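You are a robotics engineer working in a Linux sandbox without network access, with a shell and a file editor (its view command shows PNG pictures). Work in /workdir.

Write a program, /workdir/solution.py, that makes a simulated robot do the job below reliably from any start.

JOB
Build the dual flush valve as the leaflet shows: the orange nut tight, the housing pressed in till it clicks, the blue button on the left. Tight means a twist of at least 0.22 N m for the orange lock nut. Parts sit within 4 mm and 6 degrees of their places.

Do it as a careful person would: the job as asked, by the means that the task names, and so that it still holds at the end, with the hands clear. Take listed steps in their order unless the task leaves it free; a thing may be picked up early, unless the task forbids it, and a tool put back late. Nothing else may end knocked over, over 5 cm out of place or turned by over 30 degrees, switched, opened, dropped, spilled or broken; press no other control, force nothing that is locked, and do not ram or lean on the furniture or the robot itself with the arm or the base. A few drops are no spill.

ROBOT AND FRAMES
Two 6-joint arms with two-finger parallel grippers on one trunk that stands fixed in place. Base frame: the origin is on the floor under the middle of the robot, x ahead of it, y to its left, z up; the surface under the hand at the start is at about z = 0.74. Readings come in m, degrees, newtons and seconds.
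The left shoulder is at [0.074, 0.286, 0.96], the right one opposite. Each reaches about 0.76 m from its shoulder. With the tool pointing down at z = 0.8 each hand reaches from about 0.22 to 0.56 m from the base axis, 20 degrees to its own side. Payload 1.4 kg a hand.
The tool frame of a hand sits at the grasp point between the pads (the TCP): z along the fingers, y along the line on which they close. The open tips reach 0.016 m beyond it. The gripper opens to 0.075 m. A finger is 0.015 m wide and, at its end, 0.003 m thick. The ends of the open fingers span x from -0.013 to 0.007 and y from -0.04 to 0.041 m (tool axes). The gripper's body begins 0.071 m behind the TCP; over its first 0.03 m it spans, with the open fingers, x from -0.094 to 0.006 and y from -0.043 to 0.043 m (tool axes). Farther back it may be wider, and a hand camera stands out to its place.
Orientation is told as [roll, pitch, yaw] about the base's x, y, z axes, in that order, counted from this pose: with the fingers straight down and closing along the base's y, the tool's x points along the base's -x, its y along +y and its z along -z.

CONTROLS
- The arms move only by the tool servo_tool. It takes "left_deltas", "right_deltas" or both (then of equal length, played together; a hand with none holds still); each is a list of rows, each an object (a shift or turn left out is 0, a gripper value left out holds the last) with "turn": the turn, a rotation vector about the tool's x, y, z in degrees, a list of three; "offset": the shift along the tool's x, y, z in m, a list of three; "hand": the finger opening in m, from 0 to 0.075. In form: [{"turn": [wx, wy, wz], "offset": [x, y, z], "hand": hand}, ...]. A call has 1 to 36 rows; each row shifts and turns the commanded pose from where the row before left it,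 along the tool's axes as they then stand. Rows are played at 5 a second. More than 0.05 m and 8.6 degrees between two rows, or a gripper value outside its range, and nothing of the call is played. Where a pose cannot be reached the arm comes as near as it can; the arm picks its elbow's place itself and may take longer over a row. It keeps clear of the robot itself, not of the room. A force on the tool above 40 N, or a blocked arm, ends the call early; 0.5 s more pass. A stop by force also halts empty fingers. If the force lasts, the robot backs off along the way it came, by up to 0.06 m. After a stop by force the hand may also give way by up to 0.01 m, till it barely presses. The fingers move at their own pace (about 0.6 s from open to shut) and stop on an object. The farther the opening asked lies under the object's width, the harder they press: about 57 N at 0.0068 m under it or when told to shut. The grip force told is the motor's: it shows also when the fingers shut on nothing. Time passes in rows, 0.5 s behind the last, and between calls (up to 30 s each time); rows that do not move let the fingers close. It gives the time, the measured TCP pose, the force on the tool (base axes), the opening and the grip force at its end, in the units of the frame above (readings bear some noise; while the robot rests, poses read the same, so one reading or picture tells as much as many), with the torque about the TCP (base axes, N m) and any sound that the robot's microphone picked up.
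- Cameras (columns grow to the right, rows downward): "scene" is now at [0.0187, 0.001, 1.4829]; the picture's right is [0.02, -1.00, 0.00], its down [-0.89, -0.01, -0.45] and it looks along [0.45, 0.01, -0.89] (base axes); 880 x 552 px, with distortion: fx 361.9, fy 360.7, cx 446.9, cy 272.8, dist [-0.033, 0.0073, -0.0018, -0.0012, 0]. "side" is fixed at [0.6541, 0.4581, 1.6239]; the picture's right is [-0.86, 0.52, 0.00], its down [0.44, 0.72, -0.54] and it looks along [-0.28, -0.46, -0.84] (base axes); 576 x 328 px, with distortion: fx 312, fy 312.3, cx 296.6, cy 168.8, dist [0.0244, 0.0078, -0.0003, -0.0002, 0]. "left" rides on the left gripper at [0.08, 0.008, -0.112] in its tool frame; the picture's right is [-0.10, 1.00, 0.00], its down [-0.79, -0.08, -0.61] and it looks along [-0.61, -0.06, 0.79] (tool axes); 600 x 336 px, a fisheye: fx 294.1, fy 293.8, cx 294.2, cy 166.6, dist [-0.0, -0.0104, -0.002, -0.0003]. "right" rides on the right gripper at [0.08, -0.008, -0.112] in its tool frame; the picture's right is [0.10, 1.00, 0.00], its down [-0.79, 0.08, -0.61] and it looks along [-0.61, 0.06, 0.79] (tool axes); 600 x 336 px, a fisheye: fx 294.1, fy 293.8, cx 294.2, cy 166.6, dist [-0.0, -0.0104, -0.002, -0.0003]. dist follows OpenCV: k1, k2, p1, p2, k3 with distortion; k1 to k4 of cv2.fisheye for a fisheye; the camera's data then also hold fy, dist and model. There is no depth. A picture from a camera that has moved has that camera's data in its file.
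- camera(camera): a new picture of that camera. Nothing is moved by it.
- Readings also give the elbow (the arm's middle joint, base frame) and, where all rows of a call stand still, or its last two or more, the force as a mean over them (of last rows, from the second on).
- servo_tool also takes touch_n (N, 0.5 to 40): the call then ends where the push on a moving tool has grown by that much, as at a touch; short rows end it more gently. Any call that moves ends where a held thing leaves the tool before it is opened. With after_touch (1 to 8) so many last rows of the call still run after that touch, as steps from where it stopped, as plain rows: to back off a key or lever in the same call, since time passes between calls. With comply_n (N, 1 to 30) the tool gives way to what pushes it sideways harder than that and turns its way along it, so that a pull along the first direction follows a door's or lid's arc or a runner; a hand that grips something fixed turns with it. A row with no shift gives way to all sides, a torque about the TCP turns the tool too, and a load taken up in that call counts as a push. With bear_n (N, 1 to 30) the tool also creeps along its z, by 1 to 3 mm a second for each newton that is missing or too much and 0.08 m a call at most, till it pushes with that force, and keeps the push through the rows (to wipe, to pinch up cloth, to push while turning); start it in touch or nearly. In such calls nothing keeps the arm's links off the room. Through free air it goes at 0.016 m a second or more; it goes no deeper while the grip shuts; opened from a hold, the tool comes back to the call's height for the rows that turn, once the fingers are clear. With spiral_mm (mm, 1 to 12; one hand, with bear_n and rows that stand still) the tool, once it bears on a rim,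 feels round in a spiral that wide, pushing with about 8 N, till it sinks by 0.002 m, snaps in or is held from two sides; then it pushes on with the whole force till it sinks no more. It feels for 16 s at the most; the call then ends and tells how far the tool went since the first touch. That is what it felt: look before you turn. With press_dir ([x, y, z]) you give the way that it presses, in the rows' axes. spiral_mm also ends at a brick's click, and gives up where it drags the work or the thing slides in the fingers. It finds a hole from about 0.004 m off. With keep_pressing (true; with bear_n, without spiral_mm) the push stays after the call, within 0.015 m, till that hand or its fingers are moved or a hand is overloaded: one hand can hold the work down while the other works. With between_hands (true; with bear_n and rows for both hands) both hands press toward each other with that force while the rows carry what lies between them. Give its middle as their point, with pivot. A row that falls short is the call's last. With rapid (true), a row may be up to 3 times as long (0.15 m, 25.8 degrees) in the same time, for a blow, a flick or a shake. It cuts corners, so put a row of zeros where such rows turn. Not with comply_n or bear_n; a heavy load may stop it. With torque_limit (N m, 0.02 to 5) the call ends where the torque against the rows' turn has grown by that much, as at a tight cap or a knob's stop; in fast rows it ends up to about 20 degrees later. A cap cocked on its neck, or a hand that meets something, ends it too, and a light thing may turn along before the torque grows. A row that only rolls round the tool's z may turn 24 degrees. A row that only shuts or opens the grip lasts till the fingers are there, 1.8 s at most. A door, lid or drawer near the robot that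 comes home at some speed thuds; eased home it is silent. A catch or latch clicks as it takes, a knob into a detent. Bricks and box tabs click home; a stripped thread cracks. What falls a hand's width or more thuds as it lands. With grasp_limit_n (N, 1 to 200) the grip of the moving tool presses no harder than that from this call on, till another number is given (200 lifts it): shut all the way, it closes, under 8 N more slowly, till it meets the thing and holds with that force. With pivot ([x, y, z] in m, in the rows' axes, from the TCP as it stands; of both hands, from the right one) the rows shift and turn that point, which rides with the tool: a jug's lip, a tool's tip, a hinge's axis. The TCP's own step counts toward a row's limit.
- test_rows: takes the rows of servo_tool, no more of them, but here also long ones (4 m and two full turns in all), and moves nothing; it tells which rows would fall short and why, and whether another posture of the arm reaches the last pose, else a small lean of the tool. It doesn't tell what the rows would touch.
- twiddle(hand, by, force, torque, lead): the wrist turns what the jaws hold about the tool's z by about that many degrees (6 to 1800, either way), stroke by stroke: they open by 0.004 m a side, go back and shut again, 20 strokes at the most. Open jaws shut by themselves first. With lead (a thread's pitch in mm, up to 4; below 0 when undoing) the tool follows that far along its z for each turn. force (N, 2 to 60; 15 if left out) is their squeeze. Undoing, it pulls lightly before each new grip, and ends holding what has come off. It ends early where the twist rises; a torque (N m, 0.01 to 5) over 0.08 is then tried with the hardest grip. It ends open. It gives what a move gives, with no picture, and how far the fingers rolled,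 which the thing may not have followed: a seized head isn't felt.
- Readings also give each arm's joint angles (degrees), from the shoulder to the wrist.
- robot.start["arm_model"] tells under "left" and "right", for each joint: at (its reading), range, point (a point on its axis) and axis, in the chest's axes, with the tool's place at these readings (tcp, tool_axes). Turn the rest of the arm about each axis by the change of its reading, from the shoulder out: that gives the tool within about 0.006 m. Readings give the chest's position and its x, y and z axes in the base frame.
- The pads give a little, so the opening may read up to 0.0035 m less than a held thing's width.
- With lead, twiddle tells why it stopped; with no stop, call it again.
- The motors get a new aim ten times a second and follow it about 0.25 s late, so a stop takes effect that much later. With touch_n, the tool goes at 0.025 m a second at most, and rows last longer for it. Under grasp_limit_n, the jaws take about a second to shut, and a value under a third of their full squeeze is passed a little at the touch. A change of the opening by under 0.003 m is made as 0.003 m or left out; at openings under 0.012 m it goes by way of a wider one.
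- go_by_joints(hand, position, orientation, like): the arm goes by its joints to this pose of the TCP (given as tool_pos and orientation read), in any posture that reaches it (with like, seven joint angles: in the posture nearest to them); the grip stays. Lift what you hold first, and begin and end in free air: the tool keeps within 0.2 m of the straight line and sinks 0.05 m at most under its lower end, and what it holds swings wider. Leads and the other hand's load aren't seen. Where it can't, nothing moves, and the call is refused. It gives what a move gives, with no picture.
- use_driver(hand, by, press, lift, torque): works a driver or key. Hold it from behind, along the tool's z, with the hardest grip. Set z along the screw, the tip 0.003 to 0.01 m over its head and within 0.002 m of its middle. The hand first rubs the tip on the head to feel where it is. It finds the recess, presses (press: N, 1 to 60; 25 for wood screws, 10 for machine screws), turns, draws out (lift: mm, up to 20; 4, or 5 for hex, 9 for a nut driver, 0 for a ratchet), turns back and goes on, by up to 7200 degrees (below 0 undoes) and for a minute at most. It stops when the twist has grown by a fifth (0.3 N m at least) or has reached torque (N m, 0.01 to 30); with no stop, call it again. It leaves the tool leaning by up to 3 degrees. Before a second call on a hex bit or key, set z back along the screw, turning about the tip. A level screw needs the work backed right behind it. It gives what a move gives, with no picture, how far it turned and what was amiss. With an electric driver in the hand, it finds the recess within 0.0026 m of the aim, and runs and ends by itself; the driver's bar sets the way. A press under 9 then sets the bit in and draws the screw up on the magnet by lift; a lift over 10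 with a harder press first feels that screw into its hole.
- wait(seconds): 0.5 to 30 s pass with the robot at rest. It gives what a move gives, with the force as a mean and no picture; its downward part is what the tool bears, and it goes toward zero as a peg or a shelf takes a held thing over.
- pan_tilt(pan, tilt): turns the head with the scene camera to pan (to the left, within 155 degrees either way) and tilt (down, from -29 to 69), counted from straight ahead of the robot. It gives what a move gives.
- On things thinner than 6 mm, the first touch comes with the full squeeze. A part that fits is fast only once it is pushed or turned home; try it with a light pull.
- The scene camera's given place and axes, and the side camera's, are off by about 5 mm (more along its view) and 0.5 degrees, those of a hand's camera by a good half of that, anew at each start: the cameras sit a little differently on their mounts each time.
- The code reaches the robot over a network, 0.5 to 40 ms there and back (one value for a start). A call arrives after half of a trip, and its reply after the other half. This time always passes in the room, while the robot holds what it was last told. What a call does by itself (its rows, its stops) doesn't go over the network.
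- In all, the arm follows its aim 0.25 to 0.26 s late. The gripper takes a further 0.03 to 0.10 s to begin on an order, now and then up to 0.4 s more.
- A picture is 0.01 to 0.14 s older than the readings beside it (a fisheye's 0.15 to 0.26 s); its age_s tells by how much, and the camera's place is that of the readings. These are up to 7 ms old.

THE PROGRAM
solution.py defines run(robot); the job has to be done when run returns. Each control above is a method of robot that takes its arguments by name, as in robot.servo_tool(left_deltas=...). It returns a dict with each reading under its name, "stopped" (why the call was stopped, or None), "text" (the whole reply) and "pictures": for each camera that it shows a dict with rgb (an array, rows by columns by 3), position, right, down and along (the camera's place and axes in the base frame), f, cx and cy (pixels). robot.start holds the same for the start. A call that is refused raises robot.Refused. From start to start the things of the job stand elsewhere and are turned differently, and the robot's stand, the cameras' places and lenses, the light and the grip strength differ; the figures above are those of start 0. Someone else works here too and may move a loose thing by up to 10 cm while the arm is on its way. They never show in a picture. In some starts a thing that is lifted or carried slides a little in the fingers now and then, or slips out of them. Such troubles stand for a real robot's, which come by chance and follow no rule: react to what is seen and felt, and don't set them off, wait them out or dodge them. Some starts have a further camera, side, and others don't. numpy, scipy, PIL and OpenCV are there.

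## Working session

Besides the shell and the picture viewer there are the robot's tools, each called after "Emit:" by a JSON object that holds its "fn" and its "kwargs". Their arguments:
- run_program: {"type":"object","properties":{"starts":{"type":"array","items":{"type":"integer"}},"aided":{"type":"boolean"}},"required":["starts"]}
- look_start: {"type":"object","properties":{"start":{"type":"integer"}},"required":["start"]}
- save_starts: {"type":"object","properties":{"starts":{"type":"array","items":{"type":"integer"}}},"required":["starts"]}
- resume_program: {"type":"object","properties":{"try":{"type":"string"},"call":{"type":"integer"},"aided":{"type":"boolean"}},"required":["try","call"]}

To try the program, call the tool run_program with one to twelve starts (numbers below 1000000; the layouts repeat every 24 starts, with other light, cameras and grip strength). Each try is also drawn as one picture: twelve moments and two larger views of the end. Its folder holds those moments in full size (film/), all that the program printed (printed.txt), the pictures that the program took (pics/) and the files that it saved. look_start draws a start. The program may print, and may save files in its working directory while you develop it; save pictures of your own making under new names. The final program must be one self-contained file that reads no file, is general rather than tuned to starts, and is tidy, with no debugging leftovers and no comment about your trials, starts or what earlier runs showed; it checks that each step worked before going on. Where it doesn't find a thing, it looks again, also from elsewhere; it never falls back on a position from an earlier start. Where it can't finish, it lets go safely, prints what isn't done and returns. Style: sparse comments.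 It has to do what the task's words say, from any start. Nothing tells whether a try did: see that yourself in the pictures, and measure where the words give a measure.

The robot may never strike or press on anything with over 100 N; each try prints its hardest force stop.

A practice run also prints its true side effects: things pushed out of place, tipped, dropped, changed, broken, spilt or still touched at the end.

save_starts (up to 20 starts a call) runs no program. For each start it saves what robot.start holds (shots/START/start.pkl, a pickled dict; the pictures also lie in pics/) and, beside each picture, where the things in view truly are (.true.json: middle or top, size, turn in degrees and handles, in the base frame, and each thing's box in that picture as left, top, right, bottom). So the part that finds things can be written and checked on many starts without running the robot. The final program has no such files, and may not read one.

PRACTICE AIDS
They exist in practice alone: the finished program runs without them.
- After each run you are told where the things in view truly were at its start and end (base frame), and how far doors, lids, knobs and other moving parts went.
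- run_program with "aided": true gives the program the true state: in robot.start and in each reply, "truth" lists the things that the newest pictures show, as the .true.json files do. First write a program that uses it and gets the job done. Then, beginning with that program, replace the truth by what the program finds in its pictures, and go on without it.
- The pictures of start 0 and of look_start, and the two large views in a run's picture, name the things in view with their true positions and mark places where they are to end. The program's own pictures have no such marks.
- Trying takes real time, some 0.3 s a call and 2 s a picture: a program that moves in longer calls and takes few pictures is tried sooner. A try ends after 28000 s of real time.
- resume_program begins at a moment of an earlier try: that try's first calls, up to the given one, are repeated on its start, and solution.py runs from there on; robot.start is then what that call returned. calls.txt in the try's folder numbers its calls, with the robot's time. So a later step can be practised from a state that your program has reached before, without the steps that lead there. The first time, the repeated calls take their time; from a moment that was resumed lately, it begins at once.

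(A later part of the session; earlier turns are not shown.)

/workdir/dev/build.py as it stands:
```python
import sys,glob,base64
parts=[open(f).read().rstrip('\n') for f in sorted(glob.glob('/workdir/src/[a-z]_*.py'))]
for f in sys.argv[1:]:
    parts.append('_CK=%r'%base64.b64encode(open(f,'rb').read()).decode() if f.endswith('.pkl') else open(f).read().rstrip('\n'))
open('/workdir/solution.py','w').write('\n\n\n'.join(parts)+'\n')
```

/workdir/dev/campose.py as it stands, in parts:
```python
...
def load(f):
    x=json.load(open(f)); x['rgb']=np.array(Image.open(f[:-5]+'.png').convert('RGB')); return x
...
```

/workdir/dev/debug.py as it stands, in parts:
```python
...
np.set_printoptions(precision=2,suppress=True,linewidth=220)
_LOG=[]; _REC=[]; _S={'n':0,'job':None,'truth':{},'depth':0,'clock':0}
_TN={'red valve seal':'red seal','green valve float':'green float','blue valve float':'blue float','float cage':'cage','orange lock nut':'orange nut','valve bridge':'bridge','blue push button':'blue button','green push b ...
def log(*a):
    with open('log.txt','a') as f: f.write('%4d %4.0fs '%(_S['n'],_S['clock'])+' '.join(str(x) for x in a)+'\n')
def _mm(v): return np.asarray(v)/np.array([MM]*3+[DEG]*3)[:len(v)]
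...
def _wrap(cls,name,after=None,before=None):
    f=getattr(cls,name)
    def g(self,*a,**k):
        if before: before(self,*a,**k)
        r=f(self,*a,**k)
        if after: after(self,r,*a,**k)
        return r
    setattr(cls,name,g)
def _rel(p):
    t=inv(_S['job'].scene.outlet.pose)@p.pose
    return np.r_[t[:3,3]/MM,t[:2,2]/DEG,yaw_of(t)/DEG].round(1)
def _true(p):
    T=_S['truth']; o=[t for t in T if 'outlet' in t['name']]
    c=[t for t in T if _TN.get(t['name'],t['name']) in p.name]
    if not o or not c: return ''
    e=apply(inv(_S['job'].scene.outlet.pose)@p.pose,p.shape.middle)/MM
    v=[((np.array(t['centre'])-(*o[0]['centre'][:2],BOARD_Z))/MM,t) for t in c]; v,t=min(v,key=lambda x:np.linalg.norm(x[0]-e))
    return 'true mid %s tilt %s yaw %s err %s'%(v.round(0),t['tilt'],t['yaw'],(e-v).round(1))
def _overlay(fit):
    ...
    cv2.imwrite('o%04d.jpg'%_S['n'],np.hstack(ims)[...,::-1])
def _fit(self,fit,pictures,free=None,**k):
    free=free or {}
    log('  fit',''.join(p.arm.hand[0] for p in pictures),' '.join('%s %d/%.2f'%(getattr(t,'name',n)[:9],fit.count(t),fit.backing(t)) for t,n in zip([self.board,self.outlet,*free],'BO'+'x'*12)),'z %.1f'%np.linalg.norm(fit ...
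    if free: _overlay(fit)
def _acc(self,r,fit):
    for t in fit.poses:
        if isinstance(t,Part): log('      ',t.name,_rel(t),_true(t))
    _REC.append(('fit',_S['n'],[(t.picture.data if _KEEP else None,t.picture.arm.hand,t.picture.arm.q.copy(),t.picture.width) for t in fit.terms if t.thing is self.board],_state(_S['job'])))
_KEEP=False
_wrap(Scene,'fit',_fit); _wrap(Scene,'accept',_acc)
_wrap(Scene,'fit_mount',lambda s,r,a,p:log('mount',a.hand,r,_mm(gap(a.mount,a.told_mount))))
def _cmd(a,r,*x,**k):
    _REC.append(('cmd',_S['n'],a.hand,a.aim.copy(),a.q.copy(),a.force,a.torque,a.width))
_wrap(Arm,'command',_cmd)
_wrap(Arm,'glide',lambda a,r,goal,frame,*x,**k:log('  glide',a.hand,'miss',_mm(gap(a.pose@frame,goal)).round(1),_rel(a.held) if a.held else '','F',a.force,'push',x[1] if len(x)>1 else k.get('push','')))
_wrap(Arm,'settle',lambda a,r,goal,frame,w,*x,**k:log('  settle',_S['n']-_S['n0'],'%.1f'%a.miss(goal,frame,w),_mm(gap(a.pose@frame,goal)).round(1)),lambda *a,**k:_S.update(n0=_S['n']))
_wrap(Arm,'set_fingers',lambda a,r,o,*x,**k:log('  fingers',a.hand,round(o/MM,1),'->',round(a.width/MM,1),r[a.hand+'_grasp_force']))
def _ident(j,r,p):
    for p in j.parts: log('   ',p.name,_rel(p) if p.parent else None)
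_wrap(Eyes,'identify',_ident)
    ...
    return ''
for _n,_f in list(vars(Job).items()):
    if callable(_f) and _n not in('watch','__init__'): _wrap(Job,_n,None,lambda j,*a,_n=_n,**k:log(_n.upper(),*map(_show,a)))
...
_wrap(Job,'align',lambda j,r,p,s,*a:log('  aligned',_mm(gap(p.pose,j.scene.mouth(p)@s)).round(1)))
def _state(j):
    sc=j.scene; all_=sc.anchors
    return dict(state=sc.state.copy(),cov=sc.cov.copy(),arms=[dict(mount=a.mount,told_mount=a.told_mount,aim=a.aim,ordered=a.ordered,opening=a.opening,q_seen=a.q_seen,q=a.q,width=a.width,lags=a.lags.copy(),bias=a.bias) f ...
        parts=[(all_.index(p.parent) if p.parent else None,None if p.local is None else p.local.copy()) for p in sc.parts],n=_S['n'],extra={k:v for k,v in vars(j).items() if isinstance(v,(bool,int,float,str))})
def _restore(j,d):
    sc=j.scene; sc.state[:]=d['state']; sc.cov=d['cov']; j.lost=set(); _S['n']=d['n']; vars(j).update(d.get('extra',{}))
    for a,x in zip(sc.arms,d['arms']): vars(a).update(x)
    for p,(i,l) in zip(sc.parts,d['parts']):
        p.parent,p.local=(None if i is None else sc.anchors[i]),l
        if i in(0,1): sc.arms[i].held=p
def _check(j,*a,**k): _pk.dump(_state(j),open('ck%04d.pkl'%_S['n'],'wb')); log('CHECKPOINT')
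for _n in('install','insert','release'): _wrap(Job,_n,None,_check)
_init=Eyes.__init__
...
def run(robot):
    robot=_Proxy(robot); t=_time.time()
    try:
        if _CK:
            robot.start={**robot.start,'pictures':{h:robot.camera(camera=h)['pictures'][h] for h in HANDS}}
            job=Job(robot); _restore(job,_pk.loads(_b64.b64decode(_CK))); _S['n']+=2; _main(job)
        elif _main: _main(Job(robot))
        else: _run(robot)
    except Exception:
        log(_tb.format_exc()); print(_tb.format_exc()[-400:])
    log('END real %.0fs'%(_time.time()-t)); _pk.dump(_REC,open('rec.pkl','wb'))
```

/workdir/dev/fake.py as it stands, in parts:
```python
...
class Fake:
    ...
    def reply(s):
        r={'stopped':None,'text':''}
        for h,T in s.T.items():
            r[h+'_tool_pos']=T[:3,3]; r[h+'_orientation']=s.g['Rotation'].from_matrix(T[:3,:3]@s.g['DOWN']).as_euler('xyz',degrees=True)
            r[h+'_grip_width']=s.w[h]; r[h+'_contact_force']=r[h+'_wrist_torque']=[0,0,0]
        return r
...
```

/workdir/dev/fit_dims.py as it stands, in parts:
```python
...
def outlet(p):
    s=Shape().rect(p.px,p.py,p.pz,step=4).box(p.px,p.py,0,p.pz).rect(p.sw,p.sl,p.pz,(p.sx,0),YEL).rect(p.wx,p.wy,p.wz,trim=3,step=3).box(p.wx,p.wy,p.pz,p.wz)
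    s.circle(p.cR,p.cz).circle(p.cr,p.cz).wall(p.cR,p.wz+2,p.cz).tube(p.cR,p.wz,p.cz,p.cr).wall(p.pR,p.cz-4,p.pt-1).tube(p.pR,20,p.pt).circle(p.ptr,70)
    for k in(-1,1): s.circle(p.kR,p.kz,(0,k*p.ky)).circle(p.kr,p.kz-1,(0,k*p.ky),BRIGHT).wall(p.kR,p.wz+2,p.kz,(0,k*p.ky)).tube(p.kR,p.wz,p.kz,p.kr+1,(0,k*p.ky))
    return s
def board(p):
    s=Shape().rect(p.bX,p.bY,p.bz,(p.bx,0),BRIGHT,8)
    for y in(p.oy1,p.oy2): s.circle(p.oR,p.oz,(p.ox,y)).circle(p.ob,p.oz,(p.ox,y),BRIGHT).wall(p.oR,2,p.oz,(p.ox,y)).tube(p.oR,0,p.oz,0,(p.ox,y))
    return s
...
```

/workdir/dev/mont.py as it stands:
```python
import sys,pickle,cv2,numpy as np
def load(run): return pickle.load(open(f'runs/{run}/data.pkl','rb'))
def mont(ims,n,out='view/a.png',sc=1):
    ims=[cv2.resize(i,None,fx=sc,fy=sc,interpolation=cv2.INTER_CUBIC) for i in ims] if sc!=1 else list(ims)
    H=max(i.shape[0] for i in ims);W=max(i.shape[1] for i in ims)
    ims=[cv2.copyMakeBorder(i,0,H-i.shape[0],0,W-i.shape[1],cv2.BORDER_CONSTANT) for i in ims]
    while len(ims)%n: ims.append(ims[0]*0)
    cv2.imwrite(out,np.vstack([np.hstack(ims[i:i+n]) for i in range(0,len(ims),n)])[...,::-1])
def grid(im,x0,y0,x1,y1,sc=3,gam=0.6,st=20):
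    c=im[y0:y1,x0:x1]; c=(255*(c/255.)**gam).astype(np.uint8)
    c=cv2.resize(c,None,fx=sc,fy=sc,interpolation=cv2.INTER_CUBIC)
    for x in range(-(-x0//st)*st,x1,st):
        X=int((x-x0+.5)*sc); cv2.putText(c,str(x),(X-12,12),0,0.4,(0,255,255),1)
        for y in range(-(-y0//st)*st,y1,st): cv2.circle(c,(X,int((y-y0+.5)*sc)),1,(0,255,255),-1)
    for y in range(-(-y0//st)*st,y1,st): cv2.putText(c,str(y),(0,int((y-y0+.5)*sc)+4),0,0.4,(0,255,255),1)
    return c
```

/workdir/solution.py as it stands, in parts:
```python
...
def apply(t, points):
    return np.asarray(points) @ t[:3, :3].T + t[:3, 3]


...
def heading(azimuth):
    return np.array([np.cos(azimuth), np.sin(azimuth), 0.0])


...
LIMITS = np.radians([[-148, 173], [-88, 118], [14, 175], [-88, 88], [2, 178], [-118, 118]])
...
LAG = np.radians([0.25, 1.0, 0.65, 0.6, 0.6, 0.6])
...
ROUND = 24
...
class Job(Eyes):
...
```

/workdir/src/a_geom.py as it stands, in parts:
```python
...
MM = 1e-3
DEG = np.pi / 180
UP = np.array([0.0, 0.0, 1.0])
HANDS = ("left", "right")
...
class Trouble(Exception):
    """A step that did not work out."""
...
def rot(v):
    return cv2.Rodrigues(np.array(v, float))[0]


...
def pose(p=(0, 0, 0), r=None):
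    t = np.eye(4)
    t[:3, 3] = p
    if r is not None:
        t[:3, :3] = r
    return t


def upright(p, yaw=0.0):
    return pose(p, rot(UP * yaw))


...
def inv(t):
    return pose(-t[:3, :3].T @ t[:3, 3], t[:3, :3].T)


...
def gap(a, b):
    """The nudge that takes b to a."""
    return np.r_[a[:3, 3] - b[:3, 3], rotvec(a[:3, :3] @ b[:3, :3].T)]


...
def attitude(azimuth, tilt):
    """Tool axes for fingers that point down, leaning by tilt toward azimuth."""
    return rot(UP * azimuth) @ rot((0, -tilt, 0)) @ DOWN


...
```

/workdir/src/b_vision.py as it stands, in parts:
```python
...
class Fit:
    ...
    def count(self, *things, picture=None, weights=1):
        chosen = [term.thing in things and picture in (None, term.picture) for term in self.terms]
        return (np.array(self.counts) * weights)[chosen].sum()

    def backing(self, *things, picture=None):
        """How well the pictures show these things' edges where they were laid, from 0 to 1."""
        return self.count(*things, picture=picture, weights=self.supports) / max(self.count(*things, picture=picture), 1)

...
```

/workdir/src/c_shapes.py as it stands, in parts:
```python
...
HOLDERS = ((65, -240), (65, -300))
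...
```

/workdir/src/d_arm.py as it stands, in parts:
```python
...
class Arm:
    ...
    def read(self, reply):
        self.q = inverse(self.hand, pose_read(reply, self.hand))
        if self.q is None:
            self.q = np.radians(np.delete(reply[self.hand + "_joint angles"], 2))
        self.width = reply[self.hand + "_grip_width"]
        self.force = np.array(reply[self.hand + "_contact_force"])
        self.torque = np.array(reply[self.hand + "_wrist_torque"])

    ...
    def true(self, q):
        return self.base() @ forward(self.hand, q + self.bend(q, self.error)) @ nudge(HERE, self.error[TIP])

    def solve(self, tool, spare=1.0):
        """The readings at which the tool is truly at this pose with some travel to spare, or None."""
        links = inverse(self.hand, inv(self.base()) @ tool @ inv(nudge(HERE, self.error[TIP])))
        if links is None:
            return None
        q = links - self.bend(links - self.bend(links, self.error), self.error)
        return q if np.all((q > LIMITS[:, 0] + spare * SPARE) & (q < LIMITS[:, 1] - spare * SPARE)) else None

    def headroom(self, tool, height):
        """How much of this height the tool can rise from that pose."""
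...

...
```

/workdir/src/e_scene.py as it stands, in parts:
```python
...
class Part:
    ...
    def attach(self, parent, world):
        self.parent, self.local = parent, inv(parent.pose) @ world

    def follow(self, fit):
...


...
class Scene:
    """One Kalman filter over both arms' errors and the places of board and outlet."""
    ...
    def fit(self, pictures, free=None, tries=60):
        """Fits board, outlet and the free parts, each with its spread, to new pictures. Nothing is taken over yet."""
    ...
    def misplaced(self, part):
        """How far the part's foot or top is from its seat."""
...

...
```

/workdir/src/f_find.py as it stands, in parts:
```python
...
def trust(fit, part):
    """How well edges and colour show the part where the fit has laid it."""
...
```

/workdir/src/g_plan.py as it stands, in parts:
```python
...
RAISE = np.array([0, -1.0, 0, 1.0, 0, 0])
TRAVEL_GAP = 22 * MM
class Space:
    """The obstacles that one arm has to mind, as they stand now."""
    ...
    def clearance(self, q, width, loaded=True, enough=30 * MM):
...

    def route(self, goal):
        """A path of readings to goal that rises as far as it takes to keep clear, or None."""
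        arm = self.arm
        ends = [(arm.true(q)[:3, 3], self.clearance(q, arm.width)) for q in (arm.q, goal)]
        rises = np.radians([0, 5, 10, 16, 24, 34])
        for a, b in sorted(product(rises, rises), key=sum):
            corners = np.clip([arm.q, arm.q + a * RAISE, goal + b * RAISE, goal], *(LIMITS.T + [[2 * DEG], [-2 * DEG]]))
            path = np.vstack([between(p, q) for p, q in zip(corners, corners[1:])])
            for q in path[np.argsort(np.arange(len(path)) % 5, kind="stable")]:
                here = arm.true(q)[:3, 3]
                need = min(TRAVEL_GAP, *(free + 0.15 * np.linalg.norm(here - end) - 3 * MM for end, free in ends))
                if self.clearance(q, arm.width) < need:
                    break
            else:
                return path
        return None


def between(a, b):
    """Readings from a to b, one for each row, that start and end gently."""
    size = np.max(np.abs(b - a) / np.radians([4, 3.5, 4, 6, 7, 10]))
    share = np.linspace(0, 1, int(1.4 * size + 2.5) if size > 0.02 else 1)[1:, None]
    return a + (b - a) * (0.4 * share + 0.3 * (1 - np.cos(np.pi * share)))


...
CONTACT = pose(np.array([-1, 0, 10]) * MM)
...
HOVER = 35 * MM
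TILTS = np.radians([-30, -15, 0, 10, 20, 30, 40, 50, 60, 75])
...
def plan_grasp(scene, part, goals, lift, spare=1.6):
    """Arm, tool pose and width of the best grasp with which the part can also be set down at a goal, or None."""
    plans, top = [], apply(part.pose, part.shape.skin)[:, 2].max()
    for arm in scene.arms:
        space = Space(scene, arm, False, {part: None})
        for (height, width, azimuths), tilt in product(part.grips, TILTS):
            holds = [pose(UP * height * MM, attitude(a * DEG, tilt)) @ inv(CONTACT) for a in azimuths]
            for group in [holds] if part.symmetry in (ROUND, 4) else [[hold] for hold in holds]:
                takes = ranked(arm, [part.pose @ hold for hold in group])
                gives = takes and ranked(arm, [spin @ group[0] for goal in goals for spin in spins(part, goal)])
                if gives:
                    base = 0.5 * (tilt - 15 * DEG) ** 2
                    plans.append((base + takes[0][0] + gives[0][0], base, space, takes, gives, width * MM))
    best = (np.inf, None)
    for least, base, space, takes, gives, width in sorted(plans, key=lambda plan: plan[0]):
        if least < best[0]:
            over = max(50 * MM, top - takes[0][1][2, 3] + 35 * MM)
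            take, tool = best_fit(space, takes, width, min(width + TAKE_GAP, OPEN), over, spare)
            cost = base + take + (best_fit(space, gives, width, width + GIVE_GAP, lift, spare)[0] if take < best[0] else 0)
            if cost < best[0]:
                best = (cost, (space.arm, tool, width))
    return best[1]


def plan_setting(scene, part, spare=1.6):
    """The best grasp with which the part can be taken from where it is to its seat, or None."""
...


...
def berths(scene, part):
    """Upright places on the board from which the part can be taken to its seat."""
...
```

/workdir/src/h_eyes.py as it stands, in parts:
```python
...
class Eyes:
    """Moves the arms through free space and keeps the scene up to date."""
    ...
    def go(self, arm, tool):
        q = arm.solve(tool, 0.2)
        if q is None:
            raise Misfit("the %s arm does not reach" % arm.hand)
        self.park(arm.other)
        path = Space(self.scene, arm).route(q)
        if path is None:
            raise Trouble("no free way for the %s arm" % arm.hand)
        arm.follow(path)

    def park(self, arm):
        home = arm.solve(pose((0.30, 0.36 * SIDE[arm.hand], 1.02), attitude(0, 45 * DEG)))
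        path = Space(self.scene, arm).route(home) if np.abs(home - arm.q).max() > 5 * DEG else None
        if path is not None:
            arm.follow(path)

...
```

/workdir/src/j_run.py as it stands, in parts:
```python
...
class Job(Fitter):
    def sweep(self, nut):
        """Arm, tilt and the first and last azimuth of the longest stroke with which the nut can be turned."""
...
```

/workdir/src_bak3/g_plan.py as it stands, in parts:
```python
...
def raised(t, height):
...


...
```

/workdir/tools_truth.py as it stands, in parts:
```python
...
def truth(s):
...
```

```bash
cd /workdir && cp dev/debug.py dev/debug_old.py && python - <<'EOF'
s=open('dev/debug.py').read()
a=s.index('def _fit(self'); b=s.index("_wrap(Scene,'fit_mount'")
s=s[:a]+'''def _acc(self,r,fit):
    pics=list(dict.fromkeys(t.picture for t in fit.terms)); free=[t for t in fit.poses if isinstance(t,Part)]
    log('  fit',' '.join('%s B%d/%.2f O%d/%.2f'%(p.arm.hand[0],fit.count(self.board,picture=p),fit.backing(self.board,picture=p),fit.count(self.outlet,picture=p),fit.backing(self.outlet,picture=p)) for p in pics),'z %.1f'%np.linalg.norm(fit.z[:18]),'zp %.1f'%np.linalg.norm(fit.z[18:]))
    for t in free: log('      ',t.name,'%d/%.2f/%.2f'%(fit.count(t),fit.backing(t),trust(fit,t)),_rel(t),_true(t))
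    if free: _overlay(fit)
    _REC.append(('fit',_S['n'],[(None,p.arm.hand,p.arm.q.copy(),p.width) for p in pics],_state(_S['job'])))
def _fit(self,fit,pictures,free=None,tries=60):
    if tries==250: log('  wide',*['%s %.2f'%(t.name,trust(fit,t)) for t in free])
_wrap(Scene,'fit',_fit); _wrap(Scene,'accept',_acc)
_wrap(Scene,'mend',lambda s,r,p,a:log('  MEND',p.arm.hand,'%.2f'%a,r))
_wrap(Scene,'sight',lambda s,r,p:log('  SIGHT',p.arm.hand,r))
_wrap(Eyes,'digest',lambda j,r,*a,**k:r and log('  MISSING',*[p.name for p in r]))
'''+s[b:]
s=s.replace('''def _ident(j,r,p):
    for p in j.parts: log('   ',p.name,_rel(p) if p.parent else None)''','''def _ident(j,r,*a):
    for p in j.parts: log('   ',p.name,*((_rel(p),_true(p)) if p.parent else [None]))''')
a=s.index('for _n,_f in list(vars(Job)'); b=s.index('def _state(j)')
s=s[:a]+'''for _c in (Fitter,Job):
  for _n,_f in list(vars(_c).items()):
    if callable(_f) and _n not in('watch','__init__','persist','build'): _wrap(_c,_n,None,lambda j,*a,_n=_n,**k:log(_n.upper(),*map(_show,a)))
_wrap(Eyes,'survey',None,lambda j:log('SURVEY'))
_wrap(Fitter,'plunge',lambda j,r,p,*a:log('  plunged',_rel(p),'F',p.parent.force))
_wrap(Fitter,'align',lambda j,r,p,t,g:log('  aligned',_mm(gap(p.pose,t(g))).round(1)))
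_wrap(Job,'stroke',lambda j,r,n,a,ang,sq,idle:log('  twists',np.round(r,2),'idle %.2f'%np.median(idle),'level %.1f'%(n.level/MM),'outlet yaw %.1f'%(j.scene.state[-1]/DEG)))
_wrap(Job,'install',lambda j,r,p,a:log('DONE',p.name,_rel(p),'off %.1f'%(j.scene.misplaced(p)/MM),_true(p),'cpu %.0f real %.0f'%(_time.process_time(),_time.time()-_S['t0'])))
'''+s[b:]
s=s.replace("sc=j.scene; all_=sc.anchors","sc=j.scene; all_=sc.anchors+sc.parts")
s=s.replace("None if p.local is None else p.local.copy()) for p in sc.parts],n=_S['n']","None if p.local is None else p.local.copy(),p.pressed) for p in sc.parts],n=_S['n']")
s=s.replace("sc.cov=d['cov']; j.lost=set();","sc.cov=d['cov']; sc.blind=False; j.lost=set();")
s=s.replace("for p,(i,l) in zip(sc.parts,d['parts']):\n        p.parent,p.local=(None if i is None else sc.anchors[i]),l","for p,(i,l,pr) in zip(sc.parts,d['parts']):\n        p.parent,p.local,p.pressed=(None if i is None else (sc.anchors+sc.parts)[i]),l,pr")
s=s.replace("for _n in('install','insert','release'): _wrap(Job,_n,None,_check)","for _n in('install','tighten'): _wrap(Job,_n,None,_check)")
s=s.replace("'clock':0}","'clock':0,'t0':_time.time()}")
s=s.replace("log('END real %.0fs'%(_time.time()-t))","log('END real %.0fs cpu %.0f'%(_time.time()-t,_time.process_time()))")
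open('dev/debug.py','w').write(s)
EOF
cat > dev/t3.py <<'EOF'
exec(open('/workdir/dev/vis.py').read())
from tools_truth import truth
NAMES={'red valve seal':'red seal','green valve float':'green float','blue valve float':'blue float','float cage':'cage','orange lock nut':'orange nut','valve bridge':'bridge','blue push button':'blue button','green push button':'green button'}
class R: pass
r=R(); r.start=pickle.load(open('shots/0/start.pkl','rb'))
def desc(plan): 
    if plan is None: return 'NONE'
    arm,tool,w=plan; return f"{arm.hand[0]} t{np.arccos(-tool[2,2])/DEG*np.sign(-tool[2,0]+1e-9):.0f}"
for s in map(int,sys.argv[1:]):
    T=truth(s); job=Job(r); sc=job.scene; sc.blind=False; o=[t for t in T if 'outlet' in t['name']]; o=o[0]['centre'] if o else (.51,-.07)
    sc.state[-6:]=[o[0],o[1],0]*2; P={p.name:p for p in sc.parts}
    for t in T:
        p=P.get(NAMES.get(t['name'],t['name']))
        if p: p.attach(sc.board,upright((*t['centre'][:2],.74 if t['foot_top_z'][0]<.745 and t['tilt']<2 else .749),(t['yaw']+90)*DEG))
    for p,h in zip(sc.parts[6:8],HOLDERS): p.attach(sc.board,sc.board.pose@pose((h[0]*MM,h[1]*MM,0)))
    sc.parts=[p for p in sc.parts if p.parent]; out=[]; t0=time.time()
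    for p in sc.parts:
        plan=plan_setting(sc,p); d=desc(plan)
        if not plan:
            plan=plan_setting(sc,p,1.0); d+='>'+desc(plan)
        if not plan:
            t1=time.time(); b=list(islice(berths(sc,p),8)); plan=plan_grasp(sc,p,b,HOVER,1.0); d+='>%d berths %.0fs '%(len(b),time.time()-t1)+desc(plan)
        out.append(f"{p.name[:5]}:"+d)
        p.attach(sc.outlet,sc.outlet.pose@p.seat)
        if 'nut' in p.name:
            a,t,f,l=job.sweep(p); out.append('sweep %s %.0f %.0f..%.0f'%(a.hand[0],t/DEG,f/DEG,l/DEG))
    print(s,o[:2],' | '.join(out),round(time.time()-t0),flush=True)
EOF
(python dev/t3.py 5 0 13 > /tmp/a.txt 2>&1 &) ; python dev/t3.py 7 17; sleep 5; cat /tmp/a.txt
```

```text
7 [0.51, 0.13] red s:l t10 | overf:l t10 | green:l t20 | blue :l t20 | cage:l t20 | orang:l t20 | sweep l 40 40..-80 | left :r t50 | right:r t40 | bridg:NONE>NONE>8 berths 0s r t50 | butto:l t20 | blue :NONE>NONE>8 berths 0s r t50 | green:r t60 2
17 [0.51, -0.07] red s:r t20 | overf:l t40 | green:r t20 | blue :r t50 | cage:r t20 | orang:l t30 | sweep r 40 90..-30 | left :r t30 | right:r t20 | bridg:l t50 | butto:l t50 | blue :r t60 | green:r t40 2
5 [0.46, 0.13] red s:l t20 | overf:l t10 | green:l t10 | blue :l t10 | cage:l t20 | orang:l t20 | sweep l 40 40..-80 | left :l t40 | right:r t30 | bridg:NONE>NONE>8 berths 0s NONE | butto:l t10 | blue :l t20 | green:l t30 2
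0 [0.41, -0.02] red s:l t10 | overf:l t10 | green:l t30 | blue :l t10 | cage:l t20 | orang:l t20 | sweep l 40 20..-100 | left :r t10 | right:r t10 | bridg:r t10 | butto:r t20 | blue :r t20 | green:r t20 2
13 [0.41, 0.03] red s:r t10 | overf:l t0 | green:l t20 | blue :l t10 | cage:r t20 | orang:l t20 | sweep r 40 100..-20 | left :r t20 | right:r t10 | bridg:l t30 | butto:l t20 | blue :r t40 | green:r t30 2
```

```bash
cd /workdir && python - <<'EOF'
import sys; sys.path+=['/workdir']
from tools_truth import truth
for s in (5,7):
    print(s)
    for t in truth(s): print('  ',t['name'],t['centre'],t.get('yaw'),t.get('tilt'),t['foot_top_z'])
EOF
ls shots/5/pics
```

```text
5
   red valve seal [0.584, 0.286, 0.756] 20.0 0 [0.749, 0.764]
   overflow tube [0.3, 0.218, 0.789] 177.0 0 [0.749, 0.829]
   green valve float [0.318, 0.349, 0.759] 29.0 0 [0.749, 0.769]
   blue valve float [0.389, 0.451, 0.764] 173.0 0 [0.749, 0.779]
   float cage [0.566, 0.115, 0.79] -116.0 0 [0.749, 0.831]
   bridge leg [0.525, -0.11, 0.817] -90.0 0 [0.749, 0.885]
   bridge leg [0.525, -0.17, 0.817] -90.0 0 [0.749, 0.885]
   valve bridge [0.582, -0.215, 0.754] -77.0 0 [0.749, 0.76]
   blue push button [0.488, 0.003, 0.773] 159.0 0 [0.749, 0.797]
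   green push button [0.506, -0.06, 0.773] 88.0 0 [0.749, 0.797]
   orange lock nut [0.395, 0.273, 0.758] -2.0 0 [0.749, 0.768]
   button housing [0.276, -0.097, 0.752] -96.0 3 [0.74, 0.765]
   flush valve outlet [0.46, 0.13, 0.784] -90.0 0 [0.749, 0.819]
   black work board [0.44, 0.13, 0.757] -90.0 0 [0.74, 0.775]
7
   red valve seal [0.461, 0.44, 0.756] 55.0 0 [0.749, 0.764]
   overflow tube [0.379, 0.109, 0.789] 137.0 0 [0.749, 0.829]
   green valve float [0.466, 0.254, 0.759] 168.0 0 [0.749, 0.769]
   blue valve float [0.398, 0.469, 0.764] 50.0 0 [0.749, 0.779]
   float cage [0.572, 0.433, 0.79] -102.0 0 [0.749, 0.831]
   bridge leg [0.575, -0.11, 0.817] -90.0 0 [0.749, 0.885]
   bridge leg [0.575, -0.17, 0.817] -90.0 0 [0.749, 0.885]
   valve bridge [0.565, -0.268, 0.753] 117.0 8 [0.74, 0.767]
   blue push button [0.621, 0.024, 0.773] -113.0 0 [0.749, 0.797]
   green push button [0.489, -0.018, 0.773] 141.0 0 [0.749, 0.797]
   orange lock nut [0.389, 0.357, 0.758] -83.0 0 [0.749, 0.768]
   button housing [0.363, -0.116, 0.761] -22.0 0 [0.749, 0.773]
   flush valve outlet [0.51, 0.13, 0.784] -90.0 0 [0.749, 0.819]
   black work board [0.49, 0.13, 0.757] -90.0 0 [0.74, 0.775]
000_left.json
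000_left.png
000_left.true.json
000_right.json
000_right.png
000_right.true.json
000_scene.json
000_scene.png
000_scene.true.json
000_side.json
000_side.png
000_side.true.json
```

```bash
cd /workdir && cat > /tmp/t.py <<'EOF'
exec(open('/workdir/dev/t3.py').read().split('for s in map')[0])
job=Job(r); sc=job.scene; sc.blind=False; sc.state[-6:]=[.46,.13,0]*2
b=sc.parts[8]; b.attach(sc.board,upright((.582,-.215,.749),13*DEG))
for arm in sc.arms:
  space=Space(sc,arm,False,{b:None})
  for az in (90,270):
    for tilt in (-30,-15,0,15,30,40,50,60,70):
      for roll in (-10,-5,0,5,10):
        tool=b.pose@pose(UP*9*MM,rot((0,roll*DEG,0))@attitude(az*DEG,tilt*DEG))@inv(CONTACT)
        q=arm.solve(tool,0.3)
        if q is not None: print(arm.hand,az,tilt,roll,(q/DEG).round(0),'%.1f'%(space.clearance(q,.046,False)/MM),arm.headroom(tool,.06))
EOF
python /tmp/t.py
```

```text
right 90 -30 -10 [ 23.  71.  52.  53. 121. -78.] -3.5 0.06
right 90 -30 -5 [ 23.  78.  37.  65. 120. -78.] -3.6 0.06
right 90 -15 -10 [ 19.  64.  61.  47. 106. -84.] -1.7 0.06
right 90 -15 -5 [ 19.  70.  48.  59. 105. -84.] 0.3 0.06
right 90 -15 0 [ 19.  81.  26.  75. 105. -84.] 2.4 0.005000000000000025
right 90 0 -10 [ 14.  60.  65.  46.  90. -89.] -1.4 0.06
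right 90 0 -5 [ 14.  66.  52.  57.  90. -89.] 0.8 0.06
right 90 0 0 [ 14.  76.  31.  73.  90. -89.] 3.0 0.025000000000000015
right 90 15 -10 [  9.  60.  63.  48.  74. -95.] -3.2 0.06
right 90 15 -5 [  9.  66.  50.  60.  75. -94.] -1.0 0.06
right 90 15 0 [  9.  78.  26.  77.  75. -94.] 1.2 0
right 90 30 -10 [   3.   64.   56.   55.   59. -101.] -4.4 0.06
right 90 30 -5 [   4.   72.   40.   68.   60. -101.] -2.2 0.06
right 90 40 -10 [   0.   70.   47.   64.   49. -107.] -4.3 0.06
right 90 40 -5 [   0.   82.   23.   81.   50. -106.] -2.7 0
right 90 50 -10 [  -3.   83.   25.   81.   40. -115.] -4.5 0
right 270 -30 -10 [-5. 81. 31. 68. 59. 70.] -1.8 0.055
right 270 -15 -10 [-1. 68. 52. 54. 73. 76.] -1.7 0.06
right 270 -15 -5 [-0. 76. 35. 67. 74. 76.] 0.3 0.055
right 270 0 -10 [ 4. 61. 61. 47. 88. 81.] -1.4 0.06
right 270 0 -5 [ 4. 68. 47. 60. 89. 81.] 0.8 0.06
right 270 0 0 [ 5. 82. 19. 79. 90. 82.] 2.5 0
right 270 15 -10 [  9.  59.  65.  45. 104.  86.] -3.2 0.06
right 270 15 -5 [ 10.  65.  52.  57. 105.  86.] -1.0 0.06
right 270 15 0 [ 10.  75.  31.  72. 105.  87.] 1.2 0.025000000000000015
right 270 30 -10 [ 15.  60.  64.  47. 120.  92.] -4.4 0.06
right 270 30 -5 [ 15.  67.  51.  59. 120.  92.] -2.2 0.06
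right 270 30 0 [ 15.  77.  29.  74. 120.  92.] 0.0 0.020000000000000018
right 270 40 -10 [ 18.  64.  60.  51. 131.  97.] -4.3 0.06
right 270 40 -5 [ 18.  70.  46.  63. 130.  97.] -2.7 0.06
right 270 50 -10 [ 21.  69.  52.  59. 141. 103.] -4.5 0.06
right 270 50 -5 [ 21.  77.  36.  71. 140. 103.] -2.9 0.06
right 270 60 -10 [ 24.  80.  36.  73. 150. 112.] -21.1 0.06
```

```bash
cd /workdir && python - <<'EOF'
p='src/g_plan.py'; s=open(p).read()
old=s[s.index("        for (height, width, azimuths), tilt in product(part.grips, TILTS):"):s.index("            for group in [holds]")]
new='''        for (height, width, azimuths), tilt, roll in product(part.grips, TILTS, rolls):
            point = UP * (height + 0.5 * width * abs(roll)) * MM
            holds = [pose(point, rot(heading(a) * roll) @ attitude(a, tilt)) @ inv(CONTACT) for a in np.radians(azimuths)]
'''
s=s.replace(old,new)
s=s.replace('''    plans, top = [], apply(part.pose, part.shape.skin)[:, 2].max()
''','''    plans, top = [], apply(part.pose, part.shape.skin)[:, 2].max()
    rolls = np.radians([0, -5, 5] if spare < 1.5 and part.symmetry != ROUND else [0])
''')
s=s.replace("base = 0.5 * (tilt - 15 * DEG) ** 2","base = 0.5 * (tilt - 15 * DEG) ** 2 + 25 * abs(roll)")
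open(p,'w').write(s)
EOF
python dev/t3.py 5 7; python dev/build.py dev/debug.py && python -c "
import solution" && python -m pyflakes solution.py 2>&1 | head -20; which pylint flake8
```

```text
5 [0.46, 0.13] red s:l t20 | overf:l t10 | green:l t10 | blue :l t10 | cage:l t20 | orang:l t20 | sweep l 40 40..-80 | left :l t40 | right:r t30 | bridg:NONE>r t50 | butto:l t10 | blue :l t20 | green:l t30 2
7 [0.51, 0.13] red s:l t10 | overf:l t10 | green:l t20 | blue :l t20 | cage:l t20 | orang:l t20 | sweep l 40 40..-80 | left :r t50 | right:r t40 | bridg:NONE>NONE>8 berths 0s r t50 | butto:l t20 | blue :NONE>r t60 | green:r t60 2
python3.13: No module named pyflakes
which: no pylint in (/usr/local/sbin:/usr/local/bin:/usr/sbin:/usr/bin:/sbin:/bin)
which: no flake8 in (/usr/local/sbin:/usr/local/bin:/usr/sbin:/usr/bin:/sbin:/bin)
```

```bash
cd /workdir && cat > dev/dry.py <<'EOF'
"""Dry run of the logic with ideal kinematics and no vision."""
import os,sys; os.makedirs('/tmp/dry',exist_ok=True); os.chdir('/workdir')
exec(open('/workdir/dev/t3.py').read().split('for s in map')[0])
from fake import Fake
truths={s:truth(s) for s in map(int,sys.argv[1:])}
os.chdir('/tmp/dry'); 
exec(open('/workdir/dev/debug.py').read())
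Eyes.shoot=lambda j,arms:[]
Scene.fit_mount=lambda *a:True
Scene.shoot=lambda *a:None
def _identify(j,pics,wanted):
    sc=j.scene; T=truths[S]; P={p.name:p for p in sc.parts}
    for t in T:
        p=P.get(NAMES.get(t['name'],t['name']))
        if p and not p.parent: p.attach(sc.board,upright((*t['centre'][:2],.74 if t['foot_top_z'][0]<.745 and t['tilt']<2 else .749),(t['yaw']+90)*DEG))
    for p,h in zip(sc.parts[6:8],HOLDERS):
        if not p.parent: p.attach(sc.board,sc.board.pose@pose((h[0]*MM,h[1]*MM,0)))
Eyes.identify=_identify
_i3=Eyes.__init__
def _i4(j,robot):
    _i3(j,robot); j.lost=set(); o=[t for t in truths[S] if 'outlet' in t['name']]; o=o[0]['centre'] if o else (.51,-.07); j.scene.state[-6:]=[o[0],o[1],0]*2
Eyes.__init__=_i4
trust=lambda f,p:0.5
_overlay=lambda f:None
LAG*=1e-3
class F(Fake):
    def reply(s):
        r=Fake.reply(s); j=_S['job']
        for h in HANDS:
            r[h+'_grasp_force']=0
            if s.w[h]==0: r[h+'_grip_width']=_S.get('w',0.02)
            nut=j.parts[5]
            if nut.parent and nut.level<NUT_HOME+.3*MM: _S['tw']=_S.get('tw',0)+.02; r[h+'_wrist_torque']=[0,0,_S['tw']]
        return r
    def go_by_joints(s,**k): return s.reply()
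_wrap(Fitter,'pick',None,lambda j,p,a,t,w:_S.update(w=w))
for S in truths:
    if os.path.exists('log.txt'): os.remove('log.txt')
    _S.update(n=0,tw=0); t0=time.time(); run(F(globals(),r.start)); print(S,'calls',_S['n'],'%.0fs'%(time.time()-t0)); os.rename('log.txt','log%d.txt'%S)
EOF
python dev/dry.py 5 7 2>&1 | tail -30
```

```text
The nut is tight: 6.14 N m beyond the idle twist.
The valve is built.
5 calls 485 19s
The nut is tight: 6.02 N m beyond the idle twist.
The left leg: no free way for the right arm.
The left leg: no free way for the right arm.
The left leg: no free way for the right arm.
The bridge: it cannot be set in as it is held.
The valve is built.
7 calls 514 23s
```

```bash
cd /tmp/dry && grep -n "TROUBLE" log7.txt; grep -v "fit \|glide\|settle\|CHECKP" log7.txt | awk '/left leg/{f=1} f' | head -40 | cut -c1-170
```

```text
692: 355    0s TROUBLE no free way for the right arm
698: 355    0s TROUBLE no free way for the right arm
704: 355    0s TROUBLE no free way for the right arm
854: 419    0s TROUBLE it cannot be set in as it is held
 348    0s INSTALL left leg 
 348    0s FETCH left leg
 348    0s PICK left leg right [[ 0.57 -0.11  0.86] az 15 t 50] 0.0120
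 350    0s   wide left leg 0.50
 350    0s        left leg 0/0.00/0.50 [  65. -240.    0.    0.    0.    0.] 
 351    0s   wide left leg 0.50
 351    0s        left leg 0/0.00/0.50 [  65. -240.    0.    0.    0.    0.] 
 352    0s   wide left leg 0.50
 352    0s        left leg 0/0.00/0.50 [  65. -240.    0.    0.    0.    0.] 
 354    0s   fingers right 0.0 -> 12.0 0
 355    0s   wide left leg 0.50
 355    0s        left leg 0/0.00/0.50 [  65.  -240.1  110.1    0.     0.    -0. ] 
 355    0s INSERT left leg
 355    0s PRESENT left leg
 355    0s TROUBLE no free way for the right arm
 355    0s RECOVER left leg 
 355    0s INSTALL left leg 
 355    0s INSERT left leg
 355    0s PRESENT left leg
 355    0s TROUBLE no free way for the right arm
 355    0s RECOVER left leg 
 355    0s INSTALL left leg 
 355    0s INSERT left leg
 355    0s PRESENT left leg
 355    0s TROUBLE no free way for the right arm
 355    0s RECOVER left leg 
 355    0s SET_ASIDE left leg
 357    0s   wide left leg 0.50
 357    0s        left leg 0/0.00/0.50 [-130.1  -80.    35.     0.     0.    30. ] 
 358    0s DRIVE left leg  -0.0020 
 361    0s LET_GO left leg  0.0800
 362    0s   fingers right 30.0 -> 30.0 0
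 363    0s INSTALL left leg 
 363    0s FETCH left leg
 363    0s PICK left leg left [[0.38 0.05 0.87] az -45 t 10] 0.0120
 365    0s   wide left leg 0.50
 365    0s        left leg 0/0.00/0.50 [-130.  -80.    0.    0.    0.   30.] 
 366    0s   wide left leg 0.50
 366    0s        left leg 0/0.00/0.50 [-130.  -80.    0.    0.    0.   30.] 
 367    0s   wide left leg 0.50
```

```bash
cd /workdir && cat > /tmp/t.py <<'EOF'
exec(open('/workdir/dev/dry.py').read().split('for S in truths:\n    if os')[0])
_route=Space.route
def route(s,goal):
    p=_route(s,goal)
    if p is None and s.arm.held:
        a=s.arm; print('FAIL',(a.q/DEG).round(),(goal/DEG).round(),a.pose[:3,3],a.true(goal)[:3,3],s.clearance(a.q,a.width),s.clearance(goal,a.width))
        for b in (0,5,10,16,24,34):
            q=goal+b*DEG*RAISE; print(b,a.true(q)[:3,3],(a.true(q)@a.held.local)[:3,3],'%.1f'%(s.clearance(q,a.width)/MM), '%.1f'%(s.clearance(a.q+b*DEG*RAISE,a.width)/MM))
        print(a.other.pose[:3,3])
        raise SystemExit
    return p
Space.route=route
S=7; run(F(globals(),r.start))
EOF
python /tmp/t.py 7
```

```text
The nut is tight: 6.02 N m beyond the idle twist.
FAIL [22. 26. 85. 19. 95.  4.] [47. 56. 44. 30. 91.  1.] [ 0.57 -0.11  0.98] [0.5  0.17 0.94] 0.03 0.0175975448396876
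0 [0.5  0.17 0.94] [0.51 0.17 0.82] 17.6 30.0
5 [0.49 0.16 0.98] [0.5  0.16 0.86] 7.7 30.0
10 [0.48 0.14 1.01] [0.49 0.15 0.9 ] 27.6 30.0
16 [0.46 0.12 1.06] [0.47 0.13 0.94] 30.0 30.0
24 [0.43 0.09 1.11] [0.44 0.1  1.  ] 30.0 30.0
34 [0.39 0.04 1.17] [0.39 0.05 1.05] 30.0 30.0
[0.3  0.36 1.02]
```

```bash
cd /workdir && python - <<'EOF'
p='src/g_plan.py'; s=open(p).read()
old=s[s.index("    def route(self, goal):"):s.index("def between(a, b):")]
new='''    def climbs(self, q):
        """Lists of readings that lead up from q, the shortest first."""
        tool = self.arm.true(q)
        top = self.arm.solve(raised(tool, self.arm.headroom(tool, 70 * MM)), 0)
        ways = [[q, q + angle * RAISE] for angle in np.radians([0, 6, 14, 24, 34])]
        return ways + [[q, top, top + angle * RAISE] for angle in np.radians([0, 10, 24]) if top is not None]

    def route(self, goal, margin=TRAVEL_GAP):
        """A path of readings to goal that rises as far as it takes to keep clear, or None."""
        arm = self.arm
        ends = [(arm.true(q)[:2, 3], self.clearance(q, arm.width)) for q in (arm.q, goal)]
        pairs = product(enumerate(self.climbs(arm.q)), enumerate(self.climbs(goal)))
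        for (_, up), (_, down) in sorted(pairs, key=lambda pair: pair[0][0] + pair[1][0]):
            corners = np.clip(up + down[::-1], *(LIMITS.T + [[2 * DEG], [-2 * DEG]]))
            path = np.vstack([between(p, q) for p, q in zip(corners, corners[1:])])
            for q in path[np.argsort(np.arange(len(path)) % 5, kind="stable")]:
                here = arm.true(q)[:2, 3]
                need = min(margin, *(free + 0.2 * np.linalg.norm(here - end) - 3 * MM for end, free in ends))
                if self.clearance(q, arm.width) < need:
                    break
            else:
                return path
        return None


'''
s=s.replace(old,new); open(p,'w').write(s)
p='src/h_eyes.py'; s=open(p).read()
old=s[s.index("        path = Space(self.scene, arm).route(q)\n        if path is None:\n            raise Trouble(\"no free"):s.index("    def park(self, arm):")]
new='''        for margin in (TRAVEL_GAP, TRAVEL_GAP / 2):
            path = Space(self.scene, arm).route(q, margin)
            if path is not None:
                return arm.follow(path)
        raise Trouble("no free way for the %s arm" % arm.hand)

'''
s=s.replace(old,new); open(p,'w').write(s)
EOF
(python dev/dry.py 0 1 2 3 4 5 6 7 8 9 10 11 > /tmp/a.txt 2>&1 &) ; python dev/dry.py 12 13 14 15 16 17 18 19 20 21 22 23 2>&1 | grep -v "tight\|is built"; sleep 10;  grep -v "tight\|is built" /tmp/a.txt
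```

```text
12 calls 489 21s
13 calls 511 23s
14 calls 502 23s
15 calls 480 20s
16 calls 498 20s
17 calls 488 21s
18 calls 495 21s
19 calls 489 21s
20 calls 502 20s
21 calls 509 20s
22 calls 511 19s
23 calls 484 20s
0 calls 490 20s
1 calls 499 23s
2 calls 490 22s
3 calls 506 21s
4 calls 494 20s
5 calls 491 21s
6 calls 496 23s
The bridge: it cannot be set in as it is held.
7 calls 492 24s
8 calls 493 21s
9 calls 489 20s
10 calls 488 19s
11 calls 494 20s
```

```bash
cd /workdir && python dev/build.py dev/debug.py
(nohup sh -c 'for i in $(seq 1 12); do sleep 240; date; top -b -n 1 | head -16 | tail -13; done' > /tmp/top.txt 2>&1 &)
```

```text
(no output)
```

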